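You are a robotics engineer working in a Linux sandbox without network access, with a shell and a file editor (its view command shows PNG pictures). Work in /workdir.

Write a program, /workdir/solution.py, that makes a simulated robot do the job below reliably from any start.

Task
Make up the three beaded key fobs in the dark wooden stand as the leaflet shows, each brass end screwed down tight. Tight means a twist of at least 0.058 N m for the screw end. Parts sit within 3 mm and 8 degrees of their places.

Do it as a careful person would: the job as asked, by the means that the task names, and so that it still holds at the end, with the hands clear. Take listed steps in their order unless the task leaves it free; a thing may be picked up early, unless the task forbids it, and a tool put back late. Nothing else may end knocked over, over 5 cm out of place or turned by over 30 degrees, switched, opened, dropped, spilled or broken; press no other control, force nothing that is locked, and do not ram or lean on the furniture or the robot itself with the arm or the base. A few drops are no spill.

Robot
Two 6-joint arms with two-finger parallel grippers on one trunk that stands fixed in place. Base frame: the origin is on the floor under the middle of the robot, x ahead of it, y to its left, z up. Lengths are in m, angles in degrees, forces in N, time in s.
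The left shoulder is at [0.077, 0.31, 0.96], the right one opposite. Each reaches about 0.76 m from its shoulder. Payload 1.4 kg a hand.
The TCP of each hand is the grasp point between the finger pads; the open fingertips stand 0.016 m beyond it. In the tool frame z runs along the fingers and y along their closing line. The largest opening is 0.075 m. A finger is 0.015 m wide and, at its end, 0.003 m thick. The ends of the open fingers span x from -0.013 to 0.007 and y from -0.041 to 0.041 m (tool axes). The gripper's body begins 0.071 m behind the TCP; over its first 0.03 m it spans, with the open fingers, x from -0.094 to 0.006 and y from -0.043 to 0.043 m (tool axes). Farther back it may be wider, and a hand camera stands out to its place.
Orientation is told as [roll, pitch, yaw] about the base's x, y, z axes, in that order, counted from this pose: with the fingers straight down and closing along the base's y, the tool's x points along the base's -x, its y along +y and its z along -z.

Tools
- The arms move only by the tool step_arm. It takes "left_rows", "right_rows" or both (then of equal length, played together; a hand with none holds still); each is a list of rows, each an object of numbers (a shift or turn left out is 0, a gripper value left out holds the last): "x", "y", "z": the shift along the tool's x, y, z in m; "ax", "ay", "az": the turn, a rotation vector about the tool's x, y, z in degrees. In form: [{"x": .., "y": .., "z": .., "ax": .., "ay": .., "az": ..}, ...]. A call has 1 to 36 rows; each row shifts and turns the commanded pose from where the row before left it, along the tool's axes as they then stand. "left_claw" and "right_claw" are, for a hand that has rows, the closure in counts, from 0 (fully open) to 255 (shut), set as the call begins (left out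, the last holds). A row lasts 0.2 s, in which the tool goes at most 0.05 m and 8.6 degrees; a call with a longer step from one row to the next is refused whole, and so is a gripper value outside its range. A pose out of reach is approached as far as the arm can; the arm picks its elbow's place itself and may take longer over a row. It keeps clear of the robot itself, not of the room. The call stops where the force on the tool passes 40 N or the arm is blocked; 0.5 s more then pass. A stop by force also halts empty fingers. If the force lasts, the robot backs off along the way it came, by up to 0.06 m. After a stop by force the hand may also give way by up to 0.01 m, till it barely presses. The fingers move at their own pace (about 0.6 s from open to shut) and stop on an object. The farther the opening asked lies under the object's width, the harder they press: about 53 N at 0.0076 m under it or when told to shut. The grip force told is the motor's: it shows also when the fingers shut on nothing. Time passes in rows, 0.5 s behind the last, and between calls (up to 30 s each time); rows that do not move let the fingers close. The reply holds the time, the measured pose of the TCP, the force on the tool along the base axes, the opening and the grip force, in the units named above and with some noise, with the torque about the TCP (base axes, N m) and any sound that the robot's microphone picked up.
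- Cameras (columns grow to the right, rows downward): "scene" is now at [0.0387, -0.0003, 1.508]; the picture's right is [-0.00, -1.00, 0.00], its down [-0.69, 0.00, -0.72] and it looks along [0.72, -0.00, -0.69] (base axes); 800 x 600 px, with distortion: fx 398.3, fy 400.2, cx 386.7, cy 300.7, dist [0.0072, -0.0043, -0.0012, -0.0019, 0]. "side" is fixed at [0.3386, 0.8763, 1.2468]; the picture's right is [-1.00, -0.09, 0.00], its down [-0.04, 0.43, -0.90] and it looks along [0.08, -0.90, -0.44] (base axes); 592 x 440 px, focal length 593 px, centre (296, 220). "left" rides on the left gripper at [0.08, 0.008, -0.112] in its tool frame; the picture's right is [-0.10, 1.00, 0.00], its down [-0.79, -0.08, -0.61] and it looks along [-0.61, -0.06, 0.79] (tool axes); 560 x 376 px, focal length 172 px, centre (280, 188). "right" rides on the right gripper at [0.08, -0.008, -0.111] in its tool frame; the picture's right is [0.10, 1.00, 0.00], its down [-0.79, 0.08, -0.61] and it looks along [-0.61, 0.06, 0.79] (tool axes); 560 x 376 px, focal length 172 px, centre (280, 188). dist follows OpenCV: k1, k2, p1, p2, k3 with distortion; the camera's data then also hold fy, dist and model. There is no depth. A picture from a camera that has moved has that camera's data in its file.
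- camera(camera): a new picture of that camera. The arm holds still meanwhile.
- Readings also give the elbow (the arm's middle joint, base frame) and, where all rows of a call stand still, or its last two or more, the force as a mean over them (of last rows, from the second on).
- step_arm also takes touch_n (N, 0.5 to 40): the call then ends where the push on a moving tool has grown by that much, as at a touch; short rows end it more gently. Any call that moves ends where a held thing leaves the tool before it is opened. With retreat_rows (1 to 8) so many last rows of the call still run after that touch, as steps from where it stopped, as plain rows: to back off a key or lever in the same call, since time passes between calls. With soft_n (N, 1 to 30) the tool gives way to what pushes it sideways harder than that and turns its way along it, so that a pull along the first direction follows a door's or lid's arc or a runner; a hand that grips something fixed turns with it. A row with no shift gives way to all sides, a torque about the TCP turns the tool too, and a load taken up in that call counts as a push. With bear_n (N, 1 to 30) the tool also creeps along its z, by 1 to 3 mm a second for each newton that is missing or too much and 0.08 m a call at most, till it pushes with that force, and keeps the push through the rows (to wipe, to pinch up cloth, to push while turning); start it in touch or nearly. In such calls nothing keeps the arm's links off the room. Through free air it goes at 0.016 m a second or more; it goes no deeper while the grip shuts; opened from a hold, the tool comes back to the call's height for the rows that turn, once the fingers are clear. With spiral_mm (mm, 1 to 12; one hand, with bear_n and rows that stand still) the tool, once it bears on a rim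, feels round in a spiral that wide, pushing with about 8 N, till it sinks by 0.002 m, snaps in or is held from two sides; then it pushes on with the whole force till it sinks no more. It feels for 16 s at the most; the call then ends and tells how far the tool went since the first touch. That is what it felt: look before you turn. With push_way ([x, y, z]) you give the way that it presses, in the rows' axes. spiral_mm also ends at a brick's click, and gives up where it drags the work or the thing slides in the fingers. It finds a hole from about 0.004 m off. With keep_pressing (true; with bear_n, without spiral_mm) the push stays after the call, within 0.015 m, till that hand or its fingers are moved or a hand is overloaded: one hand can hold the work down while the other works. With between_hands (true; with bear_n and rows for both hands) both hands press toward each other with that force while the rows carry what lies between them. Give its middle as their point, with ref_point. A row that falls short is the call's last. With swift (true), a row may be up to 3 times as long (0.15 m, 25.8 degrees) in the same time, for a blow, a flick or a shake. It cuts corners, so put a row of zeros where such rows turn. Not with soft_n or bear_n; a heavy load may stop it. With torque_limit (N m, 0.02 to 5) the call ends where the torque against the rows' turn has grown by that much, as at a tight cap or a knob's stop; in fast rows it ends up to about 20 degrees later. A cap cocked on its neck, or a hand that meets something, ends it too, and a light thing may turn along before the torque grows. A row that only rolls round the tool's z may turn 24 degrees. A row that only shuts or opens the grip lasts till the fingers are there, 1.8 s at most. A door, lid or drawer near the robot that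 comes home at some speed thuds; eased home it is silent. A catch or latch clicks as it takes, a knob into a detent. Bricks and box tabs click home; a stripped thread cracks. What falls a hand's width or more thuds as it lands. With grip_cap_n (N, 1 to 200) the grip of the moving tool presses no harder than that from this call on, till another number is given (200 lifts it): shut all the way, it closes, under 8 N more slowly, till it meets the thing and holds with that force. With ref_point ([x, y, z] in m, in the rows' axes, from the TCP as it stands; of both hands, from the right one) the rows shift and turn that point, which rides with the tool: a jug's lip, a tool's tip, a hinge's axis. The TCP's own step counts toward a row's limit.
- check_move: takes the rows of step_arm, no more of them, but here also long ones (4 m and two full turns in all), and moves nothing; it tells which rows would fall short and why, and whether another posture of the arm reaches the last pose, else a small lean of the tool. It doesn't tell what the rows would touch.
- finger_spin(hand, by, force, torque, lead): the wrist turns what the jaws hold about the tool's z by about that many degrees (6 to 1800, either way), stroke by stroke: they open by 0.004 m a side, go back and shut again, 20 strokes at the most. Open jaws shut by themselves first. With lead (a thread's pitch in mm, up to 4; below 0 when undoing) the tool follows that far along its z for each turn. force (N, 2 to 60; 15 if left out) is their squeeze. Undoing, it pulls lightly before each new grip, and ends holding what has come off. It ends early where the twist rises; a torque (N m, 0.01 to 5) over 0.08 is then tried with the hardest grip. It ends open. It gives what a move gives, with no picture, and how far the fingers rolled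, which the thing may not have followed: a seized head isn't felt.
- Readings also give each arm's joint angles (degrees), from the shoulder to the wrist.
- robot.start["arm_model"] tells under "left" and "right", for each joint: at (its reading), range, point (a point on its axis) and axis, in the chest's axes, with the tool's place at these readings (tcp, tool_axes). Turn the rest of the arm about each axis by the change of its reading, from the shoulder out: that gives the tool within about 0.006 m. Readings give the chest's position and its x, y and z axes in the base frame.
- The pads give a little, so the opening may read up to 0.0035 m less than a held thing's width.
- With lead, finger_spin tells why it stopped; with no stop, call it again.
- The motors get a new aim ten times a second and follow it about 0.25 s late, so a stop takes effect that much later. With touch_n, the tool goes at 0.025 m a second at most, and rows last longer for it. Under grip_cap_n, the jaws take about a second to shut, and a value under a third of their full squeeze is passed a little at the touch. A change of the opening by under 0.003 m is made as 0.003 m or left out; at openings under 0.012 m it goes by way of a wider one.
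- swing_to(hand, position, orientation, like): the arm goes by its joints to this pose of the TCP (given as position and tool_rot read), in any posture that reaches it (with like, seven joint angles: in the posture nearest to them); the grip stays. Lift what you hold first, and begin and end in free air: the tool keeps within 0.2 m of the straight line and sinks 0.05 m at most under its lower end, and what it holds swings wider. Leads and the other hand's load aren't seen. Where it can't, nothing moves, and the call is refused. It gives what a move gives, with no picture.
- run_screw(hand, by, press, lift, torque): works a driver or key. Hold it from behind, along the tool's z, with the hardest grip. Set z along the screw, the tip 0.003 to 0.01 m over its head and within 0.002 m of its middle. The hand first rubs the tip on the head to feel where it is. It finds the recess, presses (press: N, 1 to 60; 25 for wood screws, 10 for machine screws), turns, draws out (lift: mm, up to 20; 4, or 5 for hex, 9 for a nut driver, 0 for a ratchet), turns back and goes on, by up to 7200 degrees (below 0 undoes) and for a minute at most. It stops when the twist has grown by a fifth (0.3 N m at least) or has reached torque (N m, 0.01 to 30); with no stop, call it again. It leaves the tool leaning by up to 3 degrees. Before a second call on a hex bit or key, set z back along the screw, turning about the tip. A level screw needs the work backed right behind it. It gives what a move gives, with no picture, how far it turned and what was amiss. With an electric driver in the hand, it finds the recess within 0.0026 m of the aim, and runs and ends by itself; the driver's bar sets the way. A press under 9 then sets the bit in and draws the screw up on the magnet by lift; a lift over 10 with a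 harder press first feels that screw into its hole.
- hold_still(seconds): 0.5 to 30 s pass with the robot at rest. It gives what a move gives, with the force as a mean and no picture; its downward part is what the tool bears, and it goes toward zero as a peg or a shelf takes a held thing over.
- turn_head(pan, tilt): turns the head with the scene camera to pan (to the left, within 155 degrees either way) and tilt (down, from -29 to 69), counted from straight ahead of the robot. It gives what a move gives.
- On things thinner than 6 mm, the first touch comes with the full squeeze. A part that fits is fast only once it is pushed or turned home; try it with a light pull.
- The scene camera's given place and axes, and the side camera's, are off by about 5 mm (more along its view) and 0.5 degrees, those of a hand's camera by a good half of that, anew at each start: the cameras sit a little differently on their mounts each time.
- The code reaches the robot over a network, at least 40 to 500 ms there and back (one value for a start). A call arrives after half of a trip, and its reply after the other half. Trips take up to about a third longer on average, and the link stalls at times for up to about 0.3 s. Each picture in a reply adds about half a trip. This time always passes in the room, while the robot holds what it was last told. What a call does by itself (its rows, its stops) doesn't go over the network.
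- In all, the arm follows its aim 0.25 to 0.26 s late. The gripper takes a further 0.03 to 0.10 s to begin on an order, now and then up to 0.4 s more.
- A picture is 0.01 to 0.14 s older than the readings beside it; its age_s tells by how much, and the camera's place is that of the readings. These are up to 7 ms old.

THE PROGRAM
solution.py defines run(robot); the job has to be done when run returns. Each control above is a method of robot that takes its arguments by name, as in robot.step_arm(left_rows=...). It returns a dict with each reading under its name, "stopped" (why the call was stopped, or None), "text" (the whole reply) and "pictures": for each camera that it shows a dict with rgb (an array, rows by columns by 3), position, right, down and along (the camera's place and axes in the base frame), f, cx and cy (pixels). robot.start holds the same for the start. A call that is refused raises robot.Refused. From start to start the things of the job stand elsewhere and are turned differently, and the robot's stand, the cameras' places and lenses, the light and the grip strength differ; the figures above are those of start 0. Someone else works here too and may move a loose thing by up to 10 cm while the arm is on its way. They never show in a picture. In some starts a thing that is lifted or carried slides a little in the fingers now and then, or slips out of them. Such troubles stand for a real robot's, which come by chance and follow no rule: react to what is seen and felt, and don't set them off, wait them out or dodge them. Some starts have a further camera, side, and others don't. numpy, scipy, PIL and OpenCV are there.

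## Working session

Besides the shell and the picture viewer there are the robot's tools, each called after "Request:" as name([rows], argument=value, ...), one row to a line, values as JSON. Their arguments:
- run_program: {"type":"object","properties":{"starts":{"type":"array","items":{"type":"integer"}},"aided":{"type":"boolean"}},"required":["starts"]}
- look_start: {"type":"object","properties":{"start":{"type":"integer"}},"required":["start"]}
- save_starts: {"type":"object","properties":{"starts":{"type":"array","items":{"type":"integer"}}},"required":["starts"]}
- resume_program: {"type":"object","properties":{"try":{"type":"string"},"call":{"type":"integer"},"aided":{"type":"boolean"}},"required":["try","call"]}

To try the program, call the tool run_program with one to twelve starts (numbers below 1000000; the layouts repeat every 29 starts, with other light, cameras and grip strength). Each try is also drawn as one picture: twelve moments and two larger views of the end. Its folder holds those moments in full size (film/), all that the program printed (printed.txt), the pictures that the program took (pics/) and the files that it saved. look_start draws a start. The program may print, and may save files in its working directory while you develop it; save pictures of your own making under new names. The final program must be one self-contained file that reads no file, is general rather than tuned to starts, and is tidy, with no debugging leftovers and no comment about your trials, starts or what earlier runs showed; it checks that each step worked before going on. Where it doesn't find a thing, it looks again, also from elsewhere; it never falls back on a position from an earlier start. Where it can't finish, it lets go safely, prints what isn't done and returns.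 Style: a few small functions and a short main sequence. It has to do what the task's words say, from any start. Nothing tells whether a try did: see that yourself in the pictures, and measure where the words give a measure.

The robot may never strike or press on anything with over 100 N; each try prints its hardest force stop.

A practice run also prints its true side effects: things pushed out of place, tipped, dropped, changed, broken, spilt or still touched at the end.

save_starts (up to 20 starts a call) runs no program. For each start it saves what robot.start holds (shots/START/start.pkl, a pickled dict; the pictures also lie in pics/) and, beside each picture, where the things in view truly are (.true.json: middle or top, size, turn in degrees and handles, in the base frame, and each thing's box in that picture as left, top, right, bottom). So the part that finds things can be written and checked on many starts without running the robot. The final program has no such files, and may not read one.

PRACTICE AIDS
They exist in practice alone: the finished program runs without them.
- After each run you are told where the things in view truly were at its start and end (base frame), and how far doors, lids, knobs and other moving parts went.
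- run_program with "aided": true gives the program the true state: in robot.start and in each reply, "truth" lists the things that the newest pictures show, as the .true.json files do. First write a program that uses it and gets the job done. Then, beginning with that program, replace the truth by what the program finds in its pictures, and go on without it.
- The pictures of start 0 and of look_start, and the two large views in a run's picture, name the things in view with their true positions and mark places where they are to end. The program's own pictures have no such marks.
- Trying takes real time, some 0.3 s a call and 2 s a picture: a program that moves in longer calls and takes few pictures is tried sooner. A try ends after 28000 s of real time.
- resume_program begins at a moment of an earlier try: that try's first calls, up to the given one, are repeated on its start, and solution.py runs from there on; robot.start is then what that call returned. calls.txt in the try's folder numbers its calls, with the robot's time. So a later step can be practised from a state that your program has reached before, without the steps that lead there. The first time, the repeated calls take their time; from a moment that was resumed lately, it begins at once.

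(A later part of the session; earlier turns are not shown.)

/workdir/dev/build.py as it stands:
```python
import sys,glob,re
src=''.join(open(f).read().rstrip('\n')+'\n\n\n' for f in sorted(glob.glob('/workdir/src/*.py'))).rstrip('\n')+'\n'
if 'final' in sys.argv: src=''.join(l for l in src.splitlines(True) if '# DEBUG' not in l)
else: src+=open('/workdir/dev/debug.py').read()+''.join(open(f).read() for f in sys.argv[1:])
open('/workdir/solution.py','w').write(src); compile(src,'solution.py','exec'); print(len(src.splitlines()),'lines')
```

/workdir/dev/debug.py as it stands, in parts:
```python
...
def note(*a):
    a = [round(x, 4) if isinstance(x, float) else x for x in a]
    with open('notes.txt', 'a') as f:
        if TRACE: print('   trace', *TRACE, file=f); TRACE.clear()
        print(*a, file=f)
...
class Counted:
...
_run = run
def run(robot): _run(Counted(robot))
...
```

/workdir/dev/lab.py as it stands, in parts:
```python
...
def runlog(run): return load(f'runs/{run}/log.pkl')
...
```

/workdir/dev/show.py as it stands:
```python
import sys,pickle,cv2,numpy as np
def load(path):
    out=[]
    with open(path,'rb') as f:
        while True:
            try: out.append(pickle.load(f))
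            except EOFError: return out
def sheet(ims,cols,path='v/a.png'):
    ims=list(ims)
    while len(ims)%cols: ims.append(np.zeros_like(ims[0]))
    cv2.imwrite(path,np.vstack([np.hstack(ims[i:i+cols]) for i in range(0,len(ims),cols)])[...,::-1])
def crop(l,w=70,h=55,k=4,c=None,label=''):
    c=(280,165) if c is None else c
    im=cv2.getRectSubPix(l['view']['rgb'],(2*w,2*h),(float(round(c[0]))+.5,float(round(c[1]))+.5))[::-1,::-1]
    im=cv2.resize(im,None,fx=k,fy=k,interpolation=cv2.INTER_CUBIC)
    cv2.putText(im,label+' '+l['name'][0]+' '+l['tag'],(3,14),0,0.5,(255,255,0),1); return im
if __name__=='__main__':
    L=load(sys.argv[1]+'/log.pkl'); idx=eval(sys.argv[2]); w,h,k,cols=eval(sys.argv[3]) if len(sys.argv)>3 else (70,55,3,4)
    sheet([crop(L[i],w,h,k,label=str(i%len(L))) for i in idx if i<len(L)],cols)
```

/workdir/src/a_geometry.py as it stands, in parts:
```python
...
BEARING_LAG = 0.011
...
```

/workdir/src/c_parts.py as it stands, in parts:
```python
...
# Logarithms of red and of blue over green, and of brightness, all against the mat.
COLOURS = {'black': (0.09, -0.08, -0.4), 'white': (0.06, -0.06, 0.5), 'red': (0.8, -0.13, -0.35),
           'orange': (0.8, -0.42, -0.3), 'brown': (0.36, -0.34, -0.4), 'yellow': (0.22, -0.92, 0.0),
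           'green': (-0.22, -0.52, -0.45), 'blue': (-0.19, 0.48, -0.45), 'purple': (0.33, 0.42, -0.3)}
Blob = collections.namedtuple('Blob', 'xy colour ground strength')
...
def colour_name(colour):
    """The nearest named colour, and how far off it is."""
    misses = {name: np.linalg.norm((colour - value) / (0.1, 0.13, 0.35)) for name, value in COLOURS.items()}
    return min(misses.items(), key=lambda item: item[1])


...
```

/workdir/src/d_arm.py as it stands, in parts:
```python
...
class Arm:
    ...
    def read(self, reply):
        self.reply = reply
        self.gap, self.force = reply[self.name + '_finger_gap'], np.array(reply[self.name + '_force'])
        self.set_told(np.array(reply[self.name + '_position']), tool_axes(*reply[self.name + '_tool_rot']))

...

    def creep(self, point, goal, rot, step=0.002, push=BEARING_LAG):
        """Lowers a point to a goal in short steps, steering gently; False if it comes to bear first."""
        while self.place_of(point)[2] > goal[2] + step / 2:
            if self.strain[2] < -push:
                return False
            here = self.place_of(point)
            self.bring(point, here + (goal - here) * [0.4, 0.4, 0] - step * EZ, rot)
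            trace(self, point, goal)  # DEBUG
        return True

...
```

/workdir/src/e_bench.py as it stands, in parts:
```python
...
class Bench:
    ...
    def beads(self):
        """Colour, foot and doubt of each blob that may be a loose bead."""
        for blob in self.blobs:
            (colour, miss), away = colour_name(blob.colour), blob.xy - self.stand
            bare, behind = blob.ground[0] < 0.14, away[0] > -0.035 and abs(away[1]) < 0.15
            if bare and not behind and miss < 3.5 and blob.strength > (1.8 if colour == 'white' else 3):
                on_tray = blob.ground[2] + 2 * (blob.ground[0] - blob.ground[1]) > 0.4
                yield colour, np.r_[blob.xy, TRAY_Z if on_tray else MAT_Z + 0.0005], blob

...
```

Request:
run_program(starts=[0,2,3,13,5,7], aided=true)

```text
start 0: the program crashed; ended at 556 s after 528 calls; force stops 0; side effects: none; picture: runs/020_start0/film.png
truly, at the start (base frame, m): bead bar middle [0.472, 0.06, 0.789], turned -85.0 degrees; bead bar middle [0.476, 0.01, 0.789], turned -85.0 degrees; bead bar middle [0.481, -0.04, 0.789], turned -85.0 degrees; black disc bead middle [0.558, 0.319, 0.749], turned 65.0 degrees; orange barrel bead middle [0.449, -0.261, 0.751], turned 111.0 degrees; white disc bead middle [0.514, -0.285, 0.749], turned 111.0 degrees; orange barrel bead middle [0.469, -0.307, 0.751], turned 111.0 degrees; black disc bead middle [0.513, 0.336, 0.749], turned 65.0 degrees; blue barrel bead middle [0.494, -0.246, 0.751], turned 111.0 degrees; white barrel bead middle [0.536, 0.272, 0.751], turned 65.0 degrees; red barrel bead middle [0.494, 0.294, 0.751], turned 65.0 degrees; blue barrel bead middle [0.586, -0.204, 0.751], turned 111.0 degrees; green barrel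 bead middle [0.445, 0.312, 0.751], turned 65.0 degrees; yellow barrel bead middle [0.601, -0.254, 0.751], turned 111.0 degrees; brown barrel bead middle [0.605, 0.299, 0.751], turned 65.0 degrees; green barrel bead middle [0.537, -0.225, 0.751], turned 111.0 degrees
truly, at the end (base frame, m): bead bar middle [0.6, 0.085, 0.793], turned -91.0 degrees; bead bar middle [0.6, -0.065, 0.793], turned -91.0 degrees; bead bar middle [0.6, 0.01, 0.793], turned -92.0 degrees; black disc bead middle [0.558, 0.319, 0.749], turned 65.0 degrees; orange barrel bead middle [0.449, -0.261, 0.751], turned 111.0 degrees; white disc bead middle [0.514, -0.285, 0.749], turned 111.0 degrees; orange barrel bead middle [0.469, -0.307, 0.751], turned 111.0 degrees; black disc bead middle [0.513, 0.336, 0.749], turned 65.0 degrees; blue barrel bead middle [0.494, -0.246, 0.751], turned 111.0 degrees; white barrel bead middle [0.536, 0.272, 0.751], turned 65.0 degrees; red barrel bead middle [0.494, 0.294, 0.751], turned 65.0 degrees; blue barrel bead middle [0.586, -0.204, 0.751], turned 111.0 degrees; green barrel bead middle [0.445, 0.312, 0.751], turned 65.0 degrees; yellow barrel bead middle [0.601, -0.254, 0.751], turned 111.0 degrees; brown barrel bead middle [0.605, 0.299, 0.751], turned 65.0 degrees; green barrel bead middle [0.537, -0.225, 0.751], turned 111.0 degrees
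Traceback (most recent call last):
  File "solution.py", line 1171, in run
    def run(robot): _run(Counted(robot))
                    ~~~~^^^^^^^^^^^^^^^^
  File "solution.py", line 1203, in _run
    descents(bench)
    ~~~~~~~~^^^^^^^
  File "solution.py", line 1182, in descents
    arm.bring(GRIP_POINT, g + np.r_[rng.uniform(-.03, .03, 2), 0.06], rot)
    ~~~~~~~~~^^^^^^^^^^^^^^^^^^^^^^^^^^^^^^^^^^^^^^^^^^^^^^^^^^^^^^^^^^^^^
  File "solution.py", line 534, in bring
    self.move(goal - rot @ point, rot, **options)
    ~~~~~~~~~^^^^^^^^^^^^^^^^^^^^^^^^^^^^^^^^^^^^
  File "solution.py", line 525, in move
    check(path[-1] is not None, 'a place is out of reach')
    ~~~~~^^^^^^^^^^^^^^^^^^^^^^^^^^^^^^^^^^^^^^^^^^^^^^^^^
  File "solution.py", line 44, in check
    raise Trouble(complaint)
<run_path>.Trouble: a place is out of reach

start 2: the program crashed; ended at 632 s after 605 calls; force stops 0; side effects: none; picture: runs/020_start2/film.png
truly, at the start (base frame, m): bead bar middle [0.455, 0.033, 0.789], turned -89.0 degrees; bead bar middle [0.456, -0.017, 0.789], turned -89.0 degrees; bead bar middle [0.458, -0.067, 0.789], turned -89.0 degrees; black disc bead middle [0.568, 0.224, 0.749], turned 77.0 degrees; orange barrel bead middle [0.465, -0.265, 0.751], turned 77.0 degrees; white disc bead middle [0.505, -0.322, 0.749], turned 77.0 degrees; orange barrel bead middle [0.455, -0.314, 0.751], turned 77.0 degrees; black disc bead middle [0.521, 0.231, 0.749], turned 77.0 degrees; blue barrel bead middle [0.51, -0.278, 0.751], turned 77.0 degrees; white barrel bead middle [0.556, 0.174, 0.751], turned 77.0 degrees; red barrel bead middle [0.511, 0.186, 0.751], turned 77.0 degrees; blue barrel bead middle [0.61, -0.296, 0.751], turned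 77.0 degrees; green barrel bead middle [0.459, 0.194, 0.751], turned 77.0 degrees; yellow barrel bead middle [0.594, -0.345, 0.751], turned 77.0 degrees; brown barrel bead middle [0.618, 0.215, 0.751], turned 77.0 degrees; green barrel bead middle [0.558, -0.285, 0.751], turned 77.0 degrees
truly, at the end (base frame, m): bead bar middle [0.6, -0.165, 0.793], turned -90.0 degrees; bead bar middle [0.6, -0.09, 0.793], turned -90.0 degrees; bead bar middle [0.6, -0.015, 0.793], turned -92.0 degrees; black disc bead middle [0.568, 0.224, 0.749], turned 77.0 degrees; orange barrel bead middle [0.465, -0.265, 0.751], turned 77.0 degrees; white disc bead middle [0.505, -0.322, 0.749], turned 77.0 degrees; orange barrel bead middle [0.455, -0.314, 0.751], turned 77.0 degrees; black disc bead middle [0.521, 0.231, 0.749], turned 77.0 degrees; blue barrel bead middle [0.51, -0.278, 0.751], turned 77.0 degrees; white barrel bead middle [0.556, 0.174, 0.751], turned 77.0 degrees; red barrel bead middle [0.511, 0.186, 0.751], turned 77.0 degrees; blue barrel bead middle [0.61, -0.296, 0.751], turned 77.0 degrees; green barrel bead middle [0.459, 0.194, 0.751], turned 77.0 degrees; yellow barrel bead middle [0.594, -0.345, 0.751], turned 77.0 degrees; brown barrel bead middle [0.618, 0.215, 0.751], turned 77.0 degrees; green barrel bead middle [0.558, -0.285, 0.751], turned 77.0 degrees
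Traceback (most recent call last):
  File "solution.py", line 1171, in run
    def run(robot): _run(Counted(robot))
                    ~~~~^^^^^^^^^^^^^^^^
  File "solution.py", line 1203, in _run
    descents(bench)
    ~~~~~~~~^^^^^^^
  File "solution.py", line 1182, in descents
    arm.bring(GRIP_POINT, g + np.r_[rng.uniform(-.03, .03, 2), 0.06], rot)
    ~~~~~~~~~^^^^^^^^^^^^^^^^^^^^^^^^^^^^^^^^^^^^^^^^^^^^^^^^^^^^^^^^^^^^^
  File "solution.py", line 534, in bring
    self.move(goal - rot @ point, rot, **options)
    ~~~~~~~~~^^^^^^^^^^^^^^^^^^^^^^^^^^^^^^^^^^^^
  File "solution.py", line 525, in move
    check(path[-1] is not None, 'a place is out of reach')
    ~~~~~^^^^^^^^^^^^^^^^^^^^^^^^^^^^^^^^^^^^^^^^^^^^^^^^^
  File "solution.py", line 44, in check
    raise Trouble(complaint)
<run_path>.Trouble: a place is out of reach

start 3: the program crashed; ended at 623 s after 595 calls; force stops 0; side effects: none; picture: runs/020_start3/film.png
truly, at the start (base frame, m): bead bar middle [0.502, 0.095, 0.789], turned -93.0 degrees; bead bar middle [0.5, 0.045, 0.789], turned -93.0 degrees; bead bar middle [0.498, -0.005, 0.789], turned -93.0 degrees; black disc bead middle [0.552, 0.315, 0.749], turned 78.0 degrees; orange barrel bead middle [0.442, -0.23, 0.751], turned 73.0 degrees; white disc bead middle [0.478, -0.288, 0.749], turned 73.0 degrees; orange barrel bead middle [0.429, -0.278, 0.751], turned 73.0 degrees; black disc bead middle [0.505, 0.322, 0.749], turned 78.0 degrees; blue barrel bead middle [0.486, -0.246, 0.751], turned 73.0 degrees; white barrel bead middle [0.541, 0.265, 0.751], turned 78.0 degrees; red barrel bead middle [0.496, 0.276, 0.751], turned 78.0 degrees; blue barrel bead middle [0.585, -0.269, 0.751], turned 73.0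 degrees; green barrel bead middle [0.444, 0.283, 0.751], turned 78.0 degrees; yellow barrel bead middle [0.566, -0.317, 0.751], turned 73.0 degrees; brown barrel bead middle [0.603, 0.307, 0.751], turned 78.0 degrees; green barrel bead middle [0.533, -0.255, 0.751], turned 73.0 degrees
truly, at the end (base frame, m): bead bar middle [0.6, 0.085, 0.793], turned -89.0 degrees; bead bar middle [0.6, 0.011, 0.793], turned -92.0 degrees; bead bar middle [0.6, -0.065, 0.793], turned -90.0 degrees; black disc bead middle [0.552, 0.315, 0.749], turned 78.0 degrees; orange barrel bead middle [0.442, -0.23, 0.751], turned 73.0 degrees; white disc bead middle [0.478, -0.288, 0.749], turned 73.0 degrees; orange barrel bead middle [0.429, -0.278, 0.751], turned 73.0 degrees; black disc bead middle [0.505, 0.322, 0.749], turned 78.0 degrees; blue barrel bead middle [0.486, -0.246, 0.751], turned 73.0 degrees; white barrel bead middle [0.541, 0.265, 0.751], turned 78.0 degrees; red barrel bead middle [0.496, 0.276, 0.751], turned 78.0 degrees; blue barrel bead middle [0.585, -0.269, 0.751], turned 73.0 degrees; green barrel bead middle [0.444, 0.283, 0.751], turned 78.0 degrees; yellow barrel bead middle [0.566, -0.317, 0.751], turned 73.0 degrees; brown barrel bead middle [0.603, 0.307, 0.751], turned 78.0 degrees; green barrel bead middle [0.533, -0.255, 0.751], turned 73.0 degrees
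Traceback (most recent call last):
  File "solution.py", line 1171, in run
    def run(robot): _run(Counted(robot))
                    ~~~~^^^^^^^^^^^^^^^^
  File "solution.py", line 1203, in _run
    descents(bench)
    ~~~~~~~~^^^^^^^
  File "solution.py", line 1182, in descents
    arm.bring(GRIP_POINT, g + np.r_[rng.uniform(-.03, .03, 2), 0.06], rot)
    ~~~~~~~~~^^^^^^^^^^^^^^^^^^^^^^^^^^^^^^^^^^^^^^^^^^^^^^^^^^^^^^^^^^^^^
  File "solution.py", line 534, in bring
    self.move(goal - rot @ point, rot, **options)
    ~~~~~~~~~^^^^^^^^^^^^^^^^^^^^^^^^^^^^^^^^^^^^
  File "solution.py", line 525, in move
    check(path[-1] is not None, 'a place is out of reach')
    ~~~~~^^^^^^^^^^^^^^^^^^^^^^^^^^^^^^^^^^^^^^^^^^^^^^^^^
  File "solution.py", line 44, in check
    raise Trouble(complaint)
<run_path>.Trouble: a place is out of reach

start 13: the program crashed; ended at 590 s after 550 calls; force stops 0; side effects: none; picture: runs/020_start13/film.png
truly, at the start (base frame, m): bead bar middle [0.451, 0.128, 0.789], turned -61.0 degrees; bead bar middle [0.475, 0.085, 0.789], turned -61.0 degrees; bead bar middle [0.499, 0.041, 0.789], turned -61.0 degrees; black disc bead middle [0.535, 0.3, 0.749], turned 90.0 degrees; orange barrel bead middle [0.556, -0.249, 0.751], turned 82.0 degrees; white disc bead middle [0.601, -0.301, 0.749], turned 82.0 degrees; orange barrel bead middle [0.551, -0.299, 0.751], turned 82.0 degrees; black disc bead middle [0.488, 0.297, 0.749], turned 90.0 degrees; blue barrel bead middle [0.603, -0.258, 0.751], turned 82.0 degrees; white barrel bead middle [0.535, 0.249, 0.751], turned 90.0 degrees; red barrel bead middle [0.488, 0.25, 0.751], turned 90.0 degrees; blue barrel bead middle [0.703, -0.266, 0.751], turned 82.0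 degrees; green barrel bead middle [0.436, 0.247, 0.751], turned 90.0 degrees; yellow barrel bead middle [0.692, -0.317, 0.751], turned 82.0 degrees; brown barrel bead middle [0.586, 0.302, 0.751], turned 90.0 degrees; green barrel bead middle [0.65, -0.26, 0.751], turned 82.0 degrees
truly, at the end (base frame, m): bead bar middle [0.6, 0.085, 0.793], turned -91.0 degrees; bead bar middle [0.6, 0.011, 0.793], turned -89.0 degrees; bead bar middle [0.6, -0.064, 0.793], turned -90.0 degrees; black disc bead middle [0.535, 0.3, 0.749], turned 90.0 degrees; orange barrel bead middle [0.556, -0.249, 0.751], turned 82.0 degrees; white disc bead middle [0.601, -0.301, 0.749], turned 82.0 degrees; orange barrel bead middle [0.551, -0.299, 0.751], turned 82.0 degrees; black disc bead middle [0.488, 0.297, 0.749], turned 90.0 degrees; blue barrel bead middle [0.603, -0.258, 0.751], turned 82.0 degrees; white barrel bead middle [0.535, 0.249, 0.751], turned 90.0 degrees; red barrel bead middle [0.488, 0.25, 0.751], turned 90.0 degrees; blue barrel bead middle [0.703, -0.266, 0.751], turned 82.0 degrees; green barrel bead middle [0.436, 0.247, 0.751], turned 90.0 degrees; yellow barrel bead middle [0.692, -0.317, 0.751], turned 82.0 degrees; brown barrel bead middle [0.586, 0.302, 0.751], turned 90.0 degrees; green barrel bead middle [0.65, -0.26, 0.751], turned 82.0 degrees
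Traceback (most recent call last):
  File "solution.py", line 1171, in run
    def run(robot): _run(Counted(robot))
                    ~~~~^^^^^^^^^^^^^^^^
  File "solution.py", line 1203, in _run
    descents(bench)
    ~~~~~~~~^^^^^^^
  File "solution.py", line 1182, in descents
    arm.bring(GRIP_POINT, g + np.r_[rng.uniform(-.03, .03, 2), 0.06], rot)
    ~~~~~~~~~^^^^^^^^^^^^^^^^^^^^^^^^^^^^^^^^^^^^^^^^^^^^^^^^^^^^^^^^^^^^^
  File "solution.py", line 534, in bring
    self.move(goal - rot @ point, rot, **options)
    ~~~~~~~~~^^^^^^^^^^^^^^^^^^^^^^^^^^^^^^^^^^^^
  File "solution.py", line 525, in move
    check(path[-1] is not None, 'a place is out of reach')
    ~~~~~^^^^^^^^^^^^^^^^^^^^^^^^^^^^^^^^^^^^^^^^^^^^^^^^^
  File "solution.py", line 44, in check
    raise Trouble(complaint)
<run_path>.Trouble: a place is out of reach

start 5: the program ran to its end; ended at 596 s after 602 calls; force stops 0; side effects: none; picture: runs/020_start5/film.png
truly, at the start (base frame, m): bead bar middle [0.434, 0.002, 0.789], turned -95.0 degrees; bead bar middle [0.429, -0.048, 0.789], turned -95.0 degrees; bead bar middle [0.425, -0.098, 0.789], turned -95.0 degrees; black disc bead middle [0.542, 0.327, 0.749], turned 113.0 degrees; orange barrel bead middle [0.389, -0.279, 0.751], turned 111.0 degrees; white disc bead middle [0.454, -0.303, 0.749], turned 111.0 degrees; orange barrel bead middle [0.409, -0.325, 0.751], turned 111.0 degrees; black disc bead middle [0.499, 0.304, 0.749], turned 113.0 degrees; blue barrel bead middle [0.434, -0.265, 0.751], turned 111.0 degrees; white barrel bead middle [0.562, 0.279, 0.751], turned 113.0 degrees; red barrel bead middle [0.518, 0.262, 0.751], turned 113.0 degrees; blue barrel bead middle [0.525, -0.222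, 0.751], turned 111.0 degrees; green barrel bead middle [0.472, 0.238, 0.751], turned 113.0 degrees; yellow barrel bead middle [0.54, -0.272, 0.751], turned 111.0 degrees; brown barrel bead middle [0.588, 0.349, 0.751], turned 113.0 degrees; green barrel bead middle [0.476, -0.243, 0.751], turned 111.0 degrees
truly, at the end (base frame, m): bead bar middle [0.55, 0.085, 0.793], turned -90.0 degrees; bead bar middle [0.55, 0.011, 0.793], turned -90.0 degrees; bead bar middle [0.55, -0.065, 0.793], turned -90.0 degrees; black disc bead middle [0.542, 0.327, 0.749], turned 113.0 degrees; orange barrel bead middle [0.389, -0.279, 0.751], turned 111.0 degrees; white disc bead middle [0.454, -0.303, 0.749], turned 111.0 degrees; orange barrel bead middle [0.409, -0.325, 0.751], turned 111.0 degrees; black disc bead middle [0.499, 0.304, 0.749], turned 113.0 degrees; blue barrel bead middle [0.434, -0.265, 0.751], turned 111.0 degrees; white barrel bead middle [0.562, 0.279, 0.751], turned 113.0 degrees; red barrel bead middle [0.518, 0.262, 0.751], turned 113.0 degrees; blue barrel bead middle [0.525, -0.222, 0.751], turned 111.0 degrees; green barrel bead middle [0.472, 0.238, 0.751], turned 113.0 degrees; yellow barrel bead middle [0.54, -0.272, 0.751], turned 111.0 degrees; brown barrel bead middle [0.588, 0.349, 0.751], turned 113.0 degrees; green barrel bead middle [0.476, -0.243, 0.751], turned 111.0 degrees

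start 7: the program ran to its end; ended at 559 s after 570 calls; force stops 0; side effects: none; picture: runs/020_start7/film.png
truly, at the start (base frame, m): bead bar middle [0.443, -0.064, 0.789], turned -91.0 degrees; bead bar middle [0.442, -0.114, 0.789], turned -91.0 degrees; bead bar middle [0.441, -0.164, 0.789], turned -91.0 degrees; black disc bead middle [0.48, 0.113, 0.749], turned 98.0 degrees; orange barrel bead middle [0.376, -0.373, 0.751], turned 89.0 degrees; white disc bead middle [0.427, -0.42, 0.749], turned 89.0 degrees; orange barrel bead middle [0.377, -0.423, 0.751], turned 89.0 degrees; black disc bead middle [0.433, 0.103, 0.749], turned 98.0 degrees; blue barrel bead middle [0.423, -0.376, 0.751], turned 89.0 degrees; white barrel bead middle [0.487, 0.062, 0.751], turned 98.0 degrees; red barrel bead middle [0.44, 0.057, 0.751], turned 98.0 degrees; blue barrel bead middle [0.524, -0.373, 0.751], turned 89.0 degrees; green barrel bead middle [0.389, 0.046, 0.751], turned 98.0 degrees; yellow barrel bead middle [0.519, -0.424, 0.751], turned 89.0 degrees; brown barrel bead middle [0.53, 0.123, 0.751], turned 98.0 degrees; green barrel bead middle [0.471, -0.373, 0.751], turned 89.0 degrees
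truly, at the end (base frame, m): bead bar middle [0.55, -0.215, 0.793], turned -91.0 degrees; bead bar middle [0.55, -0.139, 0.793], turned -91.0 degrees; bead bar middle [0.55, -0.065, 0.793], turned -90.0 degrees; black disc bead middle [0.48, 0.113, 0.749], turned 98.0 degrees; orange barrel bead middle [0.376, -0.373, 0.751], turned 89.0 degrees; white disc bead middle [0.427, -0.42, 0.749], turned 89.0 degrees; orange barrel bead middle [0.377, -0.423, 0.751], turned 89.0 degrees; black disc bead middle [0.433, 0.103, 0.749], turned 98.0 degrees; blue barrel bead middle [0.423, -0.376, 0.751], turned 89.0 degrees; white barrel bead middle [0.487, 0.062, 0.751], turned 98.0 degrees; red barrel bead middle [0.44, 0.057, 0.751], turned 98.0 degrees; blue barrel bead middle [0.524, -0.373, 0.751], turned 89.0 degrees; green barrel bead middle [0.389, 0.046, 0.751], turned 98.0 degrees; yellow barrel bead middle [0.519, -0.424, 0.751], turned 89.0 degrees; brown barrel bead middle [0.53, 0.123, 0.751], turned 98.0 degrees; green barrel bead middle [0.471, -0.373, 0.751], turned 89.0 degrees
```

```bash
cd /workdir; export OMP_NUM_THREADS=1; for s in 0 2 3 13 5 7; do echo "--- $s"; grep -E "^=====|^depth|TROUBLE|NOFIT|confirm|^plan|  slot" runs/020_start$s/notes.txt | awk '/^=====/{printf "\n%s %s t%s ", $2,$3,($5>$6?$5:$6); next} /^depth/{printf "d%.1f ", $2; next} /^plan/{printf "%s h%s ", $2, $NF; next} /slot/{printf "S "; next} /confirm/{printf "C%s ", $5; next} {printf "%s ", $1}'; echo; done
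cat > /tmp/a.py <<'E'
exec(open('dev/lab.py').read())
D=[l for s in (0,2,3,13,5,7) for l in runlog('020_start%d'%s) if l['kind']=='descent']
for key in sorted({(d['step'],d['gain']) for d in D}):
    R=[d['rec'] for d in D if (d['step'],d['gain'])==key]
    e=np.vstack([r[r[:,2]<0.0065][:,:2] for r in R])*1000; n=np.linalg.norm(e,axis=1)
    print(key,len(R),'calls %.1f'%np.mean([len(r) for r in R]),'rms',np.sqrt((e**2).mean(0)).round(2),'p50/90/99',np.percentile(n,[50,90,99]).round(2),'final z',np.round([np.mean([r[-1,2] for r in R])*1000,np.std([r[-1,2] for r in R])*1000],2))
A=np.vstack([d['rec'] for d in D if d['gain']==0])
print('open loop: want mean',np.degrees(A[:,3:9]).mean(0).round(3),'sd of (got-want)',np.degrees(A[:,9:]-A[:,3:9]).std(0).round(3))
d=[d for d in D if d['gain']==0][3]['rec']; print(np.c_[d[:,:3]*1000,np.degrees(d[:,3:])].round(2))
d=[d for d in D if d['gain']==.8 and d['step']<.002][3]['rec']; print(np.c_[d[:,:3]*1000,np.degrees(d[:,3:])].round(2))
E
python3 /tmp/a.py
```

```text
--- 0

finding the tt NOFIT 
bar 1 t54.4 left h0.05 S d4.2 d11.7 C0.76 
bar 2 t116.7 right h0.05 S d0.6 d5.2 d12.7 C0.73 
bar 3 t190.3 right h0.05 S d17.9 C0.74 
--- 2

finding the tt 
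bar 1 t52.9 right h0.05 S d15.5 C0.76 
bar 2 t100.3 right h0.05 S d4.7 d12.1 C0.77 
bar 3 t198.3 right h0.05 S d4.6 d12.3 C0.76 
--- 3

finding the tt 
bar 1 t55.1 left h0.05 S d0.6 d5.3 d12.8 C0.79 
bar 2 t143.6 left h0.05 S d15.4 C0.79 
bar 3 t197.1 right h0.05 S d4.2 d12.3 C0.76 
--- 13

finding the tt 
bar 1 t55.1 left h0.05 S d3.9 d11.3 C0.71 
bar 2 t116.8 right h0.05 S d4.0 d12.0 C0.78 
bar 3 t206.8 right h0.05 S d4.3 d12.1 C0.76 
--- 5

finding the tt 
bar 1 t50.3 left h0.05 S d12.2 C0.71 C0.69 
bar 2 t97.8 left h0.05 S d5.2 d15.2 C0.75 
bar 3 t158.2 right h0.05 S d11.9 C0.76 
--- 7

finding the tt 
bar 1 t48.5 right h0.05 S d15.3 C0.73 
bar 2 t92.0 right h0.05 S d11.4 C0.73 
bar 3 t141.7 right h0.05 S d17.8 C0.77 
(0.0013, 0.3) 31 calls 11.4 rms [0.62 0.73] p50/90/99 [0.78 1.46 2.12] final z [-0.6   0.99]
(0.0013, 0.8) 31 calls 11.2 rms [0.65 0.58] p50/90/99 [0.71 1.31 1.93] final z [-0.62  0.98]
(0.002, 0.0) 28 calls 7.4 rms [1.05 1.08] p50/90/99 [1.07 2.4  3.49] final z [-0.21  0.96]
(0.003, 0.4) 31 calls 4.8 rms [0.56 0.62] p50/90/99 [0.7  1.21 1.72] final z [-0.06  1.11]
(0.003, 0.8) 28 calls 4.8 rms [0.53 0.46] p50/90/99 [0.56 0.98 1.56] final z [0.03 1.31]
(0.005, 0.7) 28 calls 2.9 rms [0.76 0.51] p50/90/99 [0.73 1.36 2.05] final z [-0.35  1.51]
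open loop: want mean [-0.008  0.125  0.26  -0.375 -0.021 -0.008] sd of (got-want) [0.107 0.163 0.357 0.35  0.191 0.148]
[[-1.08 -1.13  9.88  0.    0.11  0.29 -0.39  0.04  0.15  0.06  0.3   0.   -0.    0.07  0.49]
 [-0.3  -0.47  6.81  0.03 -0.14  0.83 -0.99  0.02 -0.33  0.07  0.09  0.67 -0.99  0.47 -0.14]
 [ 0.41 -2.26  6.13 -0.33  0.04  0.42 -0.55 -0.59 -0.29 -0.23  0.01  0.31 -0.74 -0.73 -0.32]
 [ 0.4  -2.03  4.29  0.24  0.41 -0.36  0.3   0.31  0.23  0.17  0.38 -0.35  0.32  0.23  0.01]
 [ 0.25 -2.    2.87  0.06  0.11  0.28 -0.4   0.07  0.2   0.02  0.22 -0.12  0.11 -0.02  0.04]
 [-0.12 -2.18 -1.02  0.04 -0.05  0.65 -0.8   0.09  0.16  0.08  0.01  0.99 -1.19  0.17  0.45]]
[[-0.05 -0.09 10.51 -0.07  0.07  0.28 -0.58 -0.24 -0.29  0.01  0.14 -0.16 -0.1  -0.21 -0.34]
 [ 0.33 -0.14  9.53 -0.07 -0.02  0.37 -0.46 -0.03  0.12 -0.06 -0.03  0.36 -0.53  0.06  0.01]
 [ 0.58 -0.19  8.74 -0.02  0.08  0.12 -0.11 -0.09  0.11 -0.04  0.01  0.22 -0.34 -0.05  0.04]
 [-0.32 -0.06  6.71  0.02  0.13 -0.01  0.08 -0.04  0.07 -0.04  0.16  0.08  0.05 -0.13 -0.08]
 [ 0.63 -0.33  5.92  0.09  0.05  0.26 -0.39  0.17  0.16  0.14  0.03  0.25 -0.55  0.32  0.49]
 [ 0.06 -0.97  5.11 -0.07  0.11  0.04  0.04 -0.23 -0.4  -0.12  0.11 -0.06  0.09 -0.47 -0.33]
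 [-0.5  -0.28  3.77  0.11  0.04  0.23 -0.22  0.33 -0.06  0.06  0.19 -0.15  0.31  0.22  0.  ]
 [-1.39  0.23  0.19  0.03 -0.11  0.62 -0.81  0.1  -0.07  0.03 -0.1   1.06 -1.05  0.03  0.01]]
```

```bash
cd /workdir; grep -h confirm runs/020_*/notes.txt | cut -c1-90 | awk '{print $5,$6,$7,$8,$9}' | tr '\n' ';'; echo; python3 - <<'E'
p='src/d_arm.py'; s=open(p).read()
s=s.replace("step=0.002, push=BEARING_LAG","step=0.0025, push=BEARING_LAG").replace("[0.4, 0.4, 0] - step","[0.6, 0.6, 0] - step")
open(p,'w').write(s)
p='src/e_bench.py'; s=open(p).read()
s=s.replace("away[0] > -0.035 and abs(away[1]) < 0.15","away[0] > (-0.035 if abs(away[1]) < 0.15 else 0.14)")
open(p,'w').write(s)
p='src/c_parts.py'; s=open(p).read()
s=s.replace("""COLOURS = {'black': (0.09, -0.08, -0.4), 'white': (0.06, -0.06, 0.5), 'red': (0.8, -0.13, -0.35),
           'orange': (0.8, -0.42, -0.3), 'brown': (0.36, -0.34, -0.4), 'yellow': (0.22, -0.92, 0.0),
           'green': (-0.22, -0.52, -0.45), 'blue': (-0.19, 0.48, -0.45), 'purple': (0.33, 0.42, -0.3)}""","""COLOURS = [('black', (0.09, -0.08, -0.4)), ('white', (0.06, -0.06, 0.5)), ('red', (0.8, -0.13, -0.35)),
           ('orange', (0.8, -0.42, -0.3)), ('brown', (0.36, -0.34, -0.4)), ('yellow', (0.22, -0.92, 0.0)),
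           ('yellow', (0.1, -0.65, 0.25)), ('green', (-0.22, -0.52, -0.45)), ('blue', (-0.19, 0.48, -0.45)),
           ('purple', (0.33, 0.42, -0.3))]""")
s=s.replace("""    misses = {name: np.linalg.norm((colour - value) / (0.1, 0.13, 0.35)) for name, value in COLOURS.items()}
    return min(misses.items(), key=lambda item: item[1])""","""    misses = [(name, np.linalg.norm((colour - value) / (0.1, 0.13, 0.35))) for name, value in COLOURS]
    return min(misses, key=lambda item: item[1])""")
open(p,'w').write(s)
p='dev/debug.py'; s=open(p).read()
s=s.replace("def run(robot): _run(Counted(robot))","""def run(robot):
    try: _run(Counted(robot))
    except Exception:
        import traceback; note(traceback.format_exc()); print('CRASH', traceback.format_exc()[-200:])""")
open(p,'w').write(s)
E
python3 dev/build.py
```

```text
0.76 [0. 0.3 0.5] truth;0.73 [0. 0.3 1.6] truth;0.74 [ 0. -0.6 1.7];0.71 [ 0. -0.3 2.5];0.78 [0. 0.6 2.4] truth;0.76 [0. 0.3 0.9] truth;0.76 [ 0. -0.1 1.7];0.77 [ 0. -0.1 1.9];0.76 [ 0. -0.1 0.9];0.79 [ 0. -0.3 1.;0.79 [0. 0.4 2.4] truth;0.76 [ 0. -0.3 1.6];0.71 [ 0. -0.8 3.;0.69 [ 0. -0.6 2.2];0.75 [ 0. -0. 1.7];0.76 [ 0. -0.6 1.6];0.73 [0. 0.5 1.9] truth;0.73 [0. 0.3 2.7] truth;0.77 [ 0. -0.2 2.6];
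1176 lines
```

Request:
run_program(starts=[0,2,5,7,13,1], aided=true)

```text
start 0: the program ran to its end; ended at 1946 s after 1140 calls; force stops 0; side effects: fob bar is still touched; picture: runs/021_start0/film.png
truly, at the start (base frame, m): bead bar middle [0.472, 0.06, 0.789], turned -85.0 degrees; bead bar middle [0.476, 0.01, 0.789], turned -85.0 degrees; bead bar middle [0.481, -0.04, 0.789], turned -85.0 degrees; black disc bead middle [0.558, 0.319, 0.749], turned 65.0 degrees; orange barrel bead middle [0.449, -0.261, 0.751], turned 111.0 degrees; white disc bead middle [0.514, -0.285, 0.749], turned 111.0 degrees; orange barrel bead middle [0.469, -0.307, 0.751], turned 111.0 degrees; black disc bead middle [0.513, 0.336, 0.749], turned 65.0 degrees; blue barrel bead middle [0.494, -0.246, 0.751], turned 111.0 degrees; white barrel bead middle [0.536, 0.272, 0.751], turned 65.0 degrees; red barrel bead middle [0.494, 0.294, 0.751], turned 65.0 degrees; blue barrel bead middle [0.586, -0.204, 0.751], turned 111.0 degrees; green barrel bead middle [0.445, 0.312, 0.751], turned 65.0 degrees; yellow barrel bead middle [0.601, -0.254, 0.751], turned 111.0 degrees; brown barrel bead middle [0.605, 0.299, 0.751], turned 65.0 degrees; green barrel bead middle [0.537, -0.225, 0.751], turned 111.0 degrees
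truly, at the end (base frame, m): bead bar middle [0.6, 0.085, 0.793], turned -94.0 degrees; bead bar middle [0.602, -0.062, 0.794], turned -90.0 degrees; bead bar middle [0.6, 0.01, 0.793], turned -94.0 degrees; black disc bead middle [0.6, 0.084, 0.776], turned 38.0 degrees; orange barrel bead middle [0.6, 0.084, 0.788], turned 138.0 degrees; white disc bead middle [0.6, 0.084, 0.801], turned 109.0 degrees; orange barrel bead middle [0.6, 0.084, 0.813], turned 143.0 degrees; black disc bead middle [0.601, 0.085, 0.826], turned 27.0 degrees; blue barrel bead middle [0.6, 0.01, 0.823], turned 132.0 degrees; white barrel bead middle [0.6, 0.009, 0.793], turned 30.0 degrees; red barrel bead middle [0.6, 0.009, 0.808], turned 30.0 degrees; blue barrel bead middle [0.6, 0.01, 0.778], turned 120.0 degrees; green barrel bead middle [0.605, -0.059, 0.824], turned 33.0 degrees; yellow barrel bead middle [0.603, -0.062, 0.794], turned 131.0 degrees; brown barrel bead middle [0.604, -0.061, 0.809], turned 23.0 degrees; green barrel bead middle [0.602, -0.064, 0.779], turned 126.0 degrees
tightening brass end 3: the brass end is not between the fingers
tightening brass end 3: a place is out of reach
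tightening brass end 3: a place is out of reach
tightening brass end 3: a place is out of reach
tightening brass end 3: a place is out of reach
The fobs are not finished: tightening brass end 3 is not done
CRASH  'a place is out of reach')
    ~~~~~^^^^^^^^^^^^^^^^^^^^^^^^^^^^^^^^^^^^^^^^^^^^^^^^^
  File "solution.py", line 44, in check
    raise Trouble(complaint)
<run_path>.Trouble: a place is out of reach

start 2: the program ran to its end; ended at 393 s after 313 calls; force stops 0; side effects: none; picture: runs/021_start2/film.png
truly, at the start (base frame, m): bead bar middle [0.455, 0.033, 0.789], turned -89.0 degrees; bead bar middle [0.456, -0.017, 0.789], turned -89.0 degrees; bead bar middle [0.458, -0.067, 0.789], turned -89.0 degrees; black disc bead middle [0.568, 0.224, 0.749], turned 77.0 degrees; orange barrel bead middle [0.465, -0.265, 0.751], turned 77.0 degrees; white disc bead middle [0.505, -0.322, 0.749], turned 77.0 degrees; orange barrel bead middle [0.455, -0.314, 0.751], turned 77.0 degrees; black disc bead middle [0.521, 0.231, 0.749], turned 77.0 degrees; blue barrel bead middle [0.51, -0.278, 0.751], turned 77.0 degrees; white barrel bead middle [0.556, 0.174, 0.751], turned 77.0 degrees; red barrel bead middle [0.511, 0.186, 0.751], turned 77.0 degrees; blue barrel bead middle [0.61, -0.296, 0.751], turned 77.0 degrees; green barrel bead middle [0.459, 0.194, 0.751], turned 77.0 degrees; yellow barrel bead middle [0.594, -0.345, 0.751], turned 77.0 degrees; brown barrel bead middle [0.618, 0.215, 0.751], turned 77.0 degrees; green barrel bead middle [0.558, -0.285, 0.751], turned 77.0 degrees
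truly, at the end (base frame, m): bead bar middle [0.6, -0.165, 0.793], turned -89.0 degrees; bead bar middle [0.6, -0.09, 0.793], turned -90.0 degrees; bead bar middle [0.601, -0.015, 0.793], turned -90.0 degrees; black disc bead middle [0.601, -0.015, 0.776], turned 59.0 degrees; orange barrel bead middle [0.465, -0.265, 0.751], turned 77.0 degrees; white disc bead middle [0.505, -0.321, 0.749], turned 77.0 degrees; orange barrel bead middle [0.474, -0.29, 0.751], turned 76.0 degrees; black disc bead middle [0.521, 0.231, 0.749], turned 77.0 degrees; blue barrel bead middle [0.51, -0.278, 0.751], turned 77.0 degrees; white barrel bead middle [0.556, 0.174, 0.751], turned 77.0 degrees; red barrel bead middle [0.511, 0.186, 0.751], turned 77.0 degrees; blue barrel bead middle [0.601, -0.09, 0.778], turned 101.0 degrees; green barrel bead middle [0.459, 0.194, 0.751], turned 77.0 degrees; yellow barrel bead middle [0.594, -0.345, 0.751], turned 77.0 degrees; brown barrel bead middle [0.618, 0.215, 0.751], turned 77.0 degrees; green barrel bead middle [0.6, -0.165, 0.778], turned 89.0 degrees
bead 2 of fob 1: the fingers did not close on the barrel
bead 2 of fob 1: no orange barrel bead is to be seen
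bead 2 of fob 1: no orange barrel bead is to be seen
bead 2 of fob 1: no orange barrel bead is to be seen
bead 2 of fob 1: no orange barrel bead is to be seen
The fobs are not finished: bead 2 of fob 1 is not done

start 5: the program ran to its end; ended at 1227 s after 845 calls; force stops 0; side effects: none; picture: runs/021_start5/film.png
truly, at the start (base frame, m): bead bar middle [0.434, 0.002, 0.789], turned -95.0 degrees; bead bar middle [0.429, -0.048, 0.789], turned -95.0 degrees; bead bar middle [0.425, -0.098, 0.789], turned -95.0 degrees; black disc bead middle [0.542, 0.327, 0.749], turned 113.0 degrees; orange barrel bead middle [0.389, -0.279, 0.751], turned 111.0 degrees; white disc bead middle [0.454, -0.303, 0.749], turned 111.0 degrees; orange barrel bead middle [0.409, -0.325, 0.751], turned 111.0 degrees; black disc bead middle [0.499, 0.304, 0.749], turned 113.0 degrees; blue barrel bead middle [0.434, -0.265, 0.751], turned 111.0 degrees; white barrel bead middle [0.562, 0.279, 0.751], turned 113.0 degrees; red barrel bead middle [0.518, 0.262, 0.751], turned 113.0 degrees; blue barrel bead middle [0.525, -0.222, 0.751], turned 111.0 degrees; green barrel bead middle [0.472, 0.238, 0.751], turned 113.0 degrees; yellow barrel bead middle [0.54, -0.272, 0.751], turned 111.0 degrees; brown barrel bead middle [0.588, 0.349, 0.751], turned 113.0 degrees; green barrel bead middle [0.476, -0.243, 0.751], turned 111.0 degrees
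truly, at the end (base frame, m): bead bar middle [0.55, 0.085, 0.793], turned -90.0 degrees; bead bar middle [0.55, 0.01, 0.793], turned -90.0 degrees; bead bar middle [0.55, -0.065, 0.793], turned -90.0 degrees; black disc bead middle [0.55, 0.086, 0.826], turned 76.0 degrees; orange barrel bead middle [0.551, 0.086, 0.788], turned 140.0 degrees; white disc bead middle [0.551, 0.086, 0.801], turned 169.0 degrees; orange barrel bead middle [0.551, 0.086, 0.813], turned 151.0 degrees; black disc bead middle [0.551, 0.086, 0.776], turned 87.0 degrees; blue barrel bead middle [0.551, 0.01, 0.823], turned 135.0 degrees; white barrel bead middle [0.551, 0.01, 0.793], turned 83.0 degrees; red barrel bead middle [0.551, 0.011, 0.808], turned 90.0 degrees; blue barrel bead middle [0.55, 0.01, 0.778], turned 129.0 degrees; green barrel bead middle [0.55, -0.065, 0.778], turned 101.0 degrees; yellow barrel bead middle [0.551, -0.065, 0.793], turned 147.0 degrees; brown barrel bead middle [0.55, -0.065, 0.808], turned 71.0 degrees; green barrel bead middle [0.55, -0.065, 0.823], turned 137.0 degrees
bead 1 of fob 3: the fingers did not close on the barrel
tightening brass end 1: the brass end is not between the fingers
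tightening brass end 1: the brass end is not between the fingers
tightening brass end 1: the brass end is not between the fingers
tightening brass end 1: the brass end is not between the fingers
tightening brass end 1: the brass end is not between the fingers
The fobs are not finished: tightening brass end 1 is not done

start 7: the program ran to its end; ended at 1820 s after 997 calls; force stops 0; side effects: none; picture: runs/021_start7/film.png
truly, at the start (base frame, m): bead bar middle [0.443, -0.064, 0.789], turned -91.0 degrees; bead bar middle [0.442, -0.114, 0.789], turned -91.0 degrees; bead bar middle [0.441, -0.164, 0.789], turned -91.0 degrees; black disc bead middle [0.48, 0.113, 0.749], turned 98.0 degrees; orange barrel bead middle [0.376, -0.373, 0.751], turned 89.0 degrees; white disc bead middle [0.427, -0.42, 0.749], turned 89.0 degrees; orange barrel bead middle [0.377, -0.423, 0.751], turned 89.0 degrees; black disc bead middle [0.433, 0.103, 0.749], turned 98.0 degrees; blue barrel bead middle [0.423, -0.376, 0.751], turned 89.0 degrees; white barrel bead middle [0.487, 0.062, 0.751], turned 98.0 degrees; red barrel bead middle [0.44, 0.057, 0.751], turned 98.0 degrees; blue barrel bead middle [0.524, -0.373, 0.751], turned 89.0 degrees; green barrel bead middle [0.389, 0.046, 0.751], turned 98.0 degrees; yellow barrel bead middle [0.519, -0.424, 0.751], turned 89.0 degrees; brown barrel bead middle [0.53, 0.123, 0.751], turned 98.0 degrees; green barrel bead middle [0.471, -0.373, 0.751], turned 89.0 degrees
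truly, at the end (base frame, m): bead bar middle [0.55, -0.215, 0.793], turned -94.0 degrees; bead bar middle [0.55, -0.14, 0.793], turned -94.0 degrees; bead bar middle [0.55, -0.065, 0.793], turned -93.0 degrees; black disc bead middle [0.55, -0.065, 0.826], turned 71.0 degrees; orange barrel bead middle [0.55, -0.065, 0.788], turned 118.0 degrees; white disc bead middle [0.55, -0.065, 0.801], turned 136.0 degrees; orange barrel bead middle [0.55, -0.065, 0.813], turned 129.0 degrees; black disc bead middle [0.55, -0.065, 0.776], turned 69.0 degrees; blue barrel bead middle [0.55, -0.139, 0.823], turned 113.0 degrees; white barrel bead middle [0.55, -0.14, 0.793], turned 69.0 degrees; red barrel bead middle [0.55, -0.141, 0.808], turned 70.0 degrees; blue barrel bead middle [0.551, -0.14, 0.778], turned 108.0 degrees; green barrel bead middle [0.55, -0.215, 0.778], turned 56.0 degrees; yellow barrel bead middle [0.55, -0.215, 0.793], turned 112.0 degrees; brown barrel bead middle [0.55, -0.215, 0.808], turned 60.0 degrees; green barrel bead middle [0.55, -0.215, 0.823], turned 105.0 degrees

start 13: the program ran to its end; ended at 825 s after 675 calls; force stops 0; side effects: none; picture: runs/021_start13/film.png
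truly, at the start (base frame, m): bead bar middle [0.451, 0.128, 0.789], turned -61.0 degrees; bead bar middle [0.475, 0.085, 0.789], turned -61.0 degrees; bead bar middle [0.499, 0.041, 0.789], turned -61.0 degrees; black disc bead middle [0.535, 0.3, 0.749], turned 90.0 degrees; orange barrel bead middle [0.556, -0.249, 0.751], turned 82.0 degrees; white disc bead middle [0.601, -0.301, 0.749], turned 82.0 degrees; orange barrel bead middle [0.551, -0.299, 0.751], turned 82.0 degrees; black disc bead middle [0.488, 0.297, 0.749], turned 90.0 degrees; blue barrel bead middle [0.603, -0.258, 0.751], turned 82.0 degrees; white barrel bead middle [0.535, 0.249, 0.751], turned 90.0 degrees; red barrel bead middle [0.488, 0.25, 0.751], turned 90.0 degrees; blue barrel bead middle [0.703, -0.266, 0.751], turned 82.0 degrees; green barrel bead middle [0.436, 0.247, 0.751], turned 90.0 degrees; yellow barrel bead middle [0.692, -0.317, 0.751], turned 82.0 degrees; brown barrel bead middle [0.586, 0.302, 0.751], turned 90.0 degrees; green barrel bead middle [0.65, -0.26, 0.751], turned 82.0 degrees
truly, at the end (base frame, m): bead bar middle [0.6, 0.085, 0.793], turned -90.0 degrees; bead bar middle [0.6, 0.011, 0.793], turned -90.0 degrees; bead bar middle [0.6, -0.065, 0.793], turned -90.0 degrees; black disc bead middle [0.6, 0.085, 0.776], turned 66.0 degrees; orange barrel bead middle [0.6, 0.085, 0.788], turned 111.0 degrees; white disc bead middle [0.6, 0.085, 0.801], turned 114.0 degrees; orange barrel bead middle [0.552, -0.299, 0.751], turned 82.0 degrees; black disc bead middle [0.488, 0.297, 0.749], turned 90.0 degrees; blue barrel bead middle [0.6, 0.011, 0.778], turned 125.0 degrees; white barrel bead middle [0.6, 0.011, 0.793], turned 63.0 degrees; red barrel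 bead middle [0.601, 0.011, 0.808], turned 60.0 degrees; blue barrel bead middle [0.704, -0.265, 0.751], turned 82.0 degrees; green barrel bead middle [0.436, 0.247, 0.751], turned 90.0 degrees; yellow barrel bead middle [0.6, -0.065, 0.793], turned 105.0 degrees; brown barrel bead middle [0.6, -0.065, 0.808], turned 60.0 degrees; green barrel bead middle [0.601, -0.065, 0.778], turned 101.0 degrees
bead 4 of fob 1: no orange barrel bead is to be seen
bead 4 of fob 1: no orange barrel bead is to be seen
bead 4 of fob 1: no orange barrel bead is to be seen
bead 4 of fob 1: no orange barrel bead is to be seen
bead 4 of fob 1: no orange barrel bead is to be seen
The fobs are not finished: bead 4 of fob 1 is not done

start 1: the program ran to its end; ended at 338 s after 277 calls; force stops 0; side effects: none; picture: runs/021_start1/film.png
truly, at the start (base frame, m): bead bar middle [0.505, -0.128, 0.789], turned -64.0 degrees; bead bar middle [0.527, -0.173, 0.789], turned -64.0 degrees; bead bar middle [0.55, -0.218, 0.789], turned -64.0 degrees; black disc bead middle [0.611, 0.14, 0.749], turned 76.0 degrees; orange barrel bead middle [0.488, -0.444, 0.751], turned 115.0 degrees; white disc bead middle [0.555, -0.463, 0.749], turned 115.0 degrees; orange barrel bead middle [0.511, -0.488, 0.751], turned 115.0 degrees; black disc bead middle [0.564, 0.148, 0.749], turned 76.0 degrees; blue barrel bead middle [0.532, -0.426, 0.751], turned 115.0 degrees; white barrel bead middle [0.598, 0.09, 0.751], turned 76.0 degrees; red barrel bead middle [0.553, 0.103, 0.751], turned 76.0 degrees; blue barrel bead middle [0.621, -0.378, 0.751], turned 115.0 degrees; green barrel bead middle [0.502, 0.111, 0.751], turned 76.0 degrees; yellow barrel bead middle [0.639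, -0.427, 0.751], turned 115.0 degrees; brown barrel bead middle [0.661, 0.129, 0.751], turned 76.0 degrees; green barrel bead middle [0.574, -0.402, 0.751], turned 115.0 degrees
truly, at the end (base frame, m): bead bar middle [0.65, -0.065, 0.793], turned -93.0 degrees; bead bar middle [0.65, -0.14, 0.793], turned -91.0 degrees; bead bar middle [0.65, -0.215, 0.793], turned -88.0 degrees; black disc bead middle [0.611, 0.14, 0.749], turned 76.0 degrees; orange barrel bead middle [0.488, -0.444, 0.751], turned 115.0 degrees; white disc bead middle [0.555, -0.463, 0.749], turned 115.0 degrees; orange barrel bead middle [0.511, -0.488, 0.751], turned 115.0 degrees; black disc bead middle [0.564, 0.148, 0.749], turned 76.0 degrees; blue barrel bead middle [0.532, -0.426, 0.751], turned 115.0 degrees; white barrel bead middle [0.598, 0.09, 0.751], turned 76.0 degrees; red barrel bead middle [0.553, 0.103, 0.751], turned 76.0 degrees; blue barrel bead middle [0.621, -0.378, 0.751], turned 115.0 degrees; green barrel bead middle [0.502, 0.111, 0.751], turned 76.0 degrees; yellow barrel bead middle [0.639, -0.427, 0.751], turned 115.0 degrees; brown barrel bead middle [0.661, 0.129, 0.751], turned 76.0 degrees; green barrel bead middle [0.574, -0.402, 0.751], turned 115.0 degrees
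bead 1 of fob 1: that bead is no disc
bead 1 of fob 1: no disc is where it was seen
bead 1 of fob 1: no disc is where it was seen
bead 1 of fob 1: no disc is where it was seen
bead 1 of fob 1: no disc is where it was seen
The fobs are not finished: bead 1 of fob 1 is not done
```

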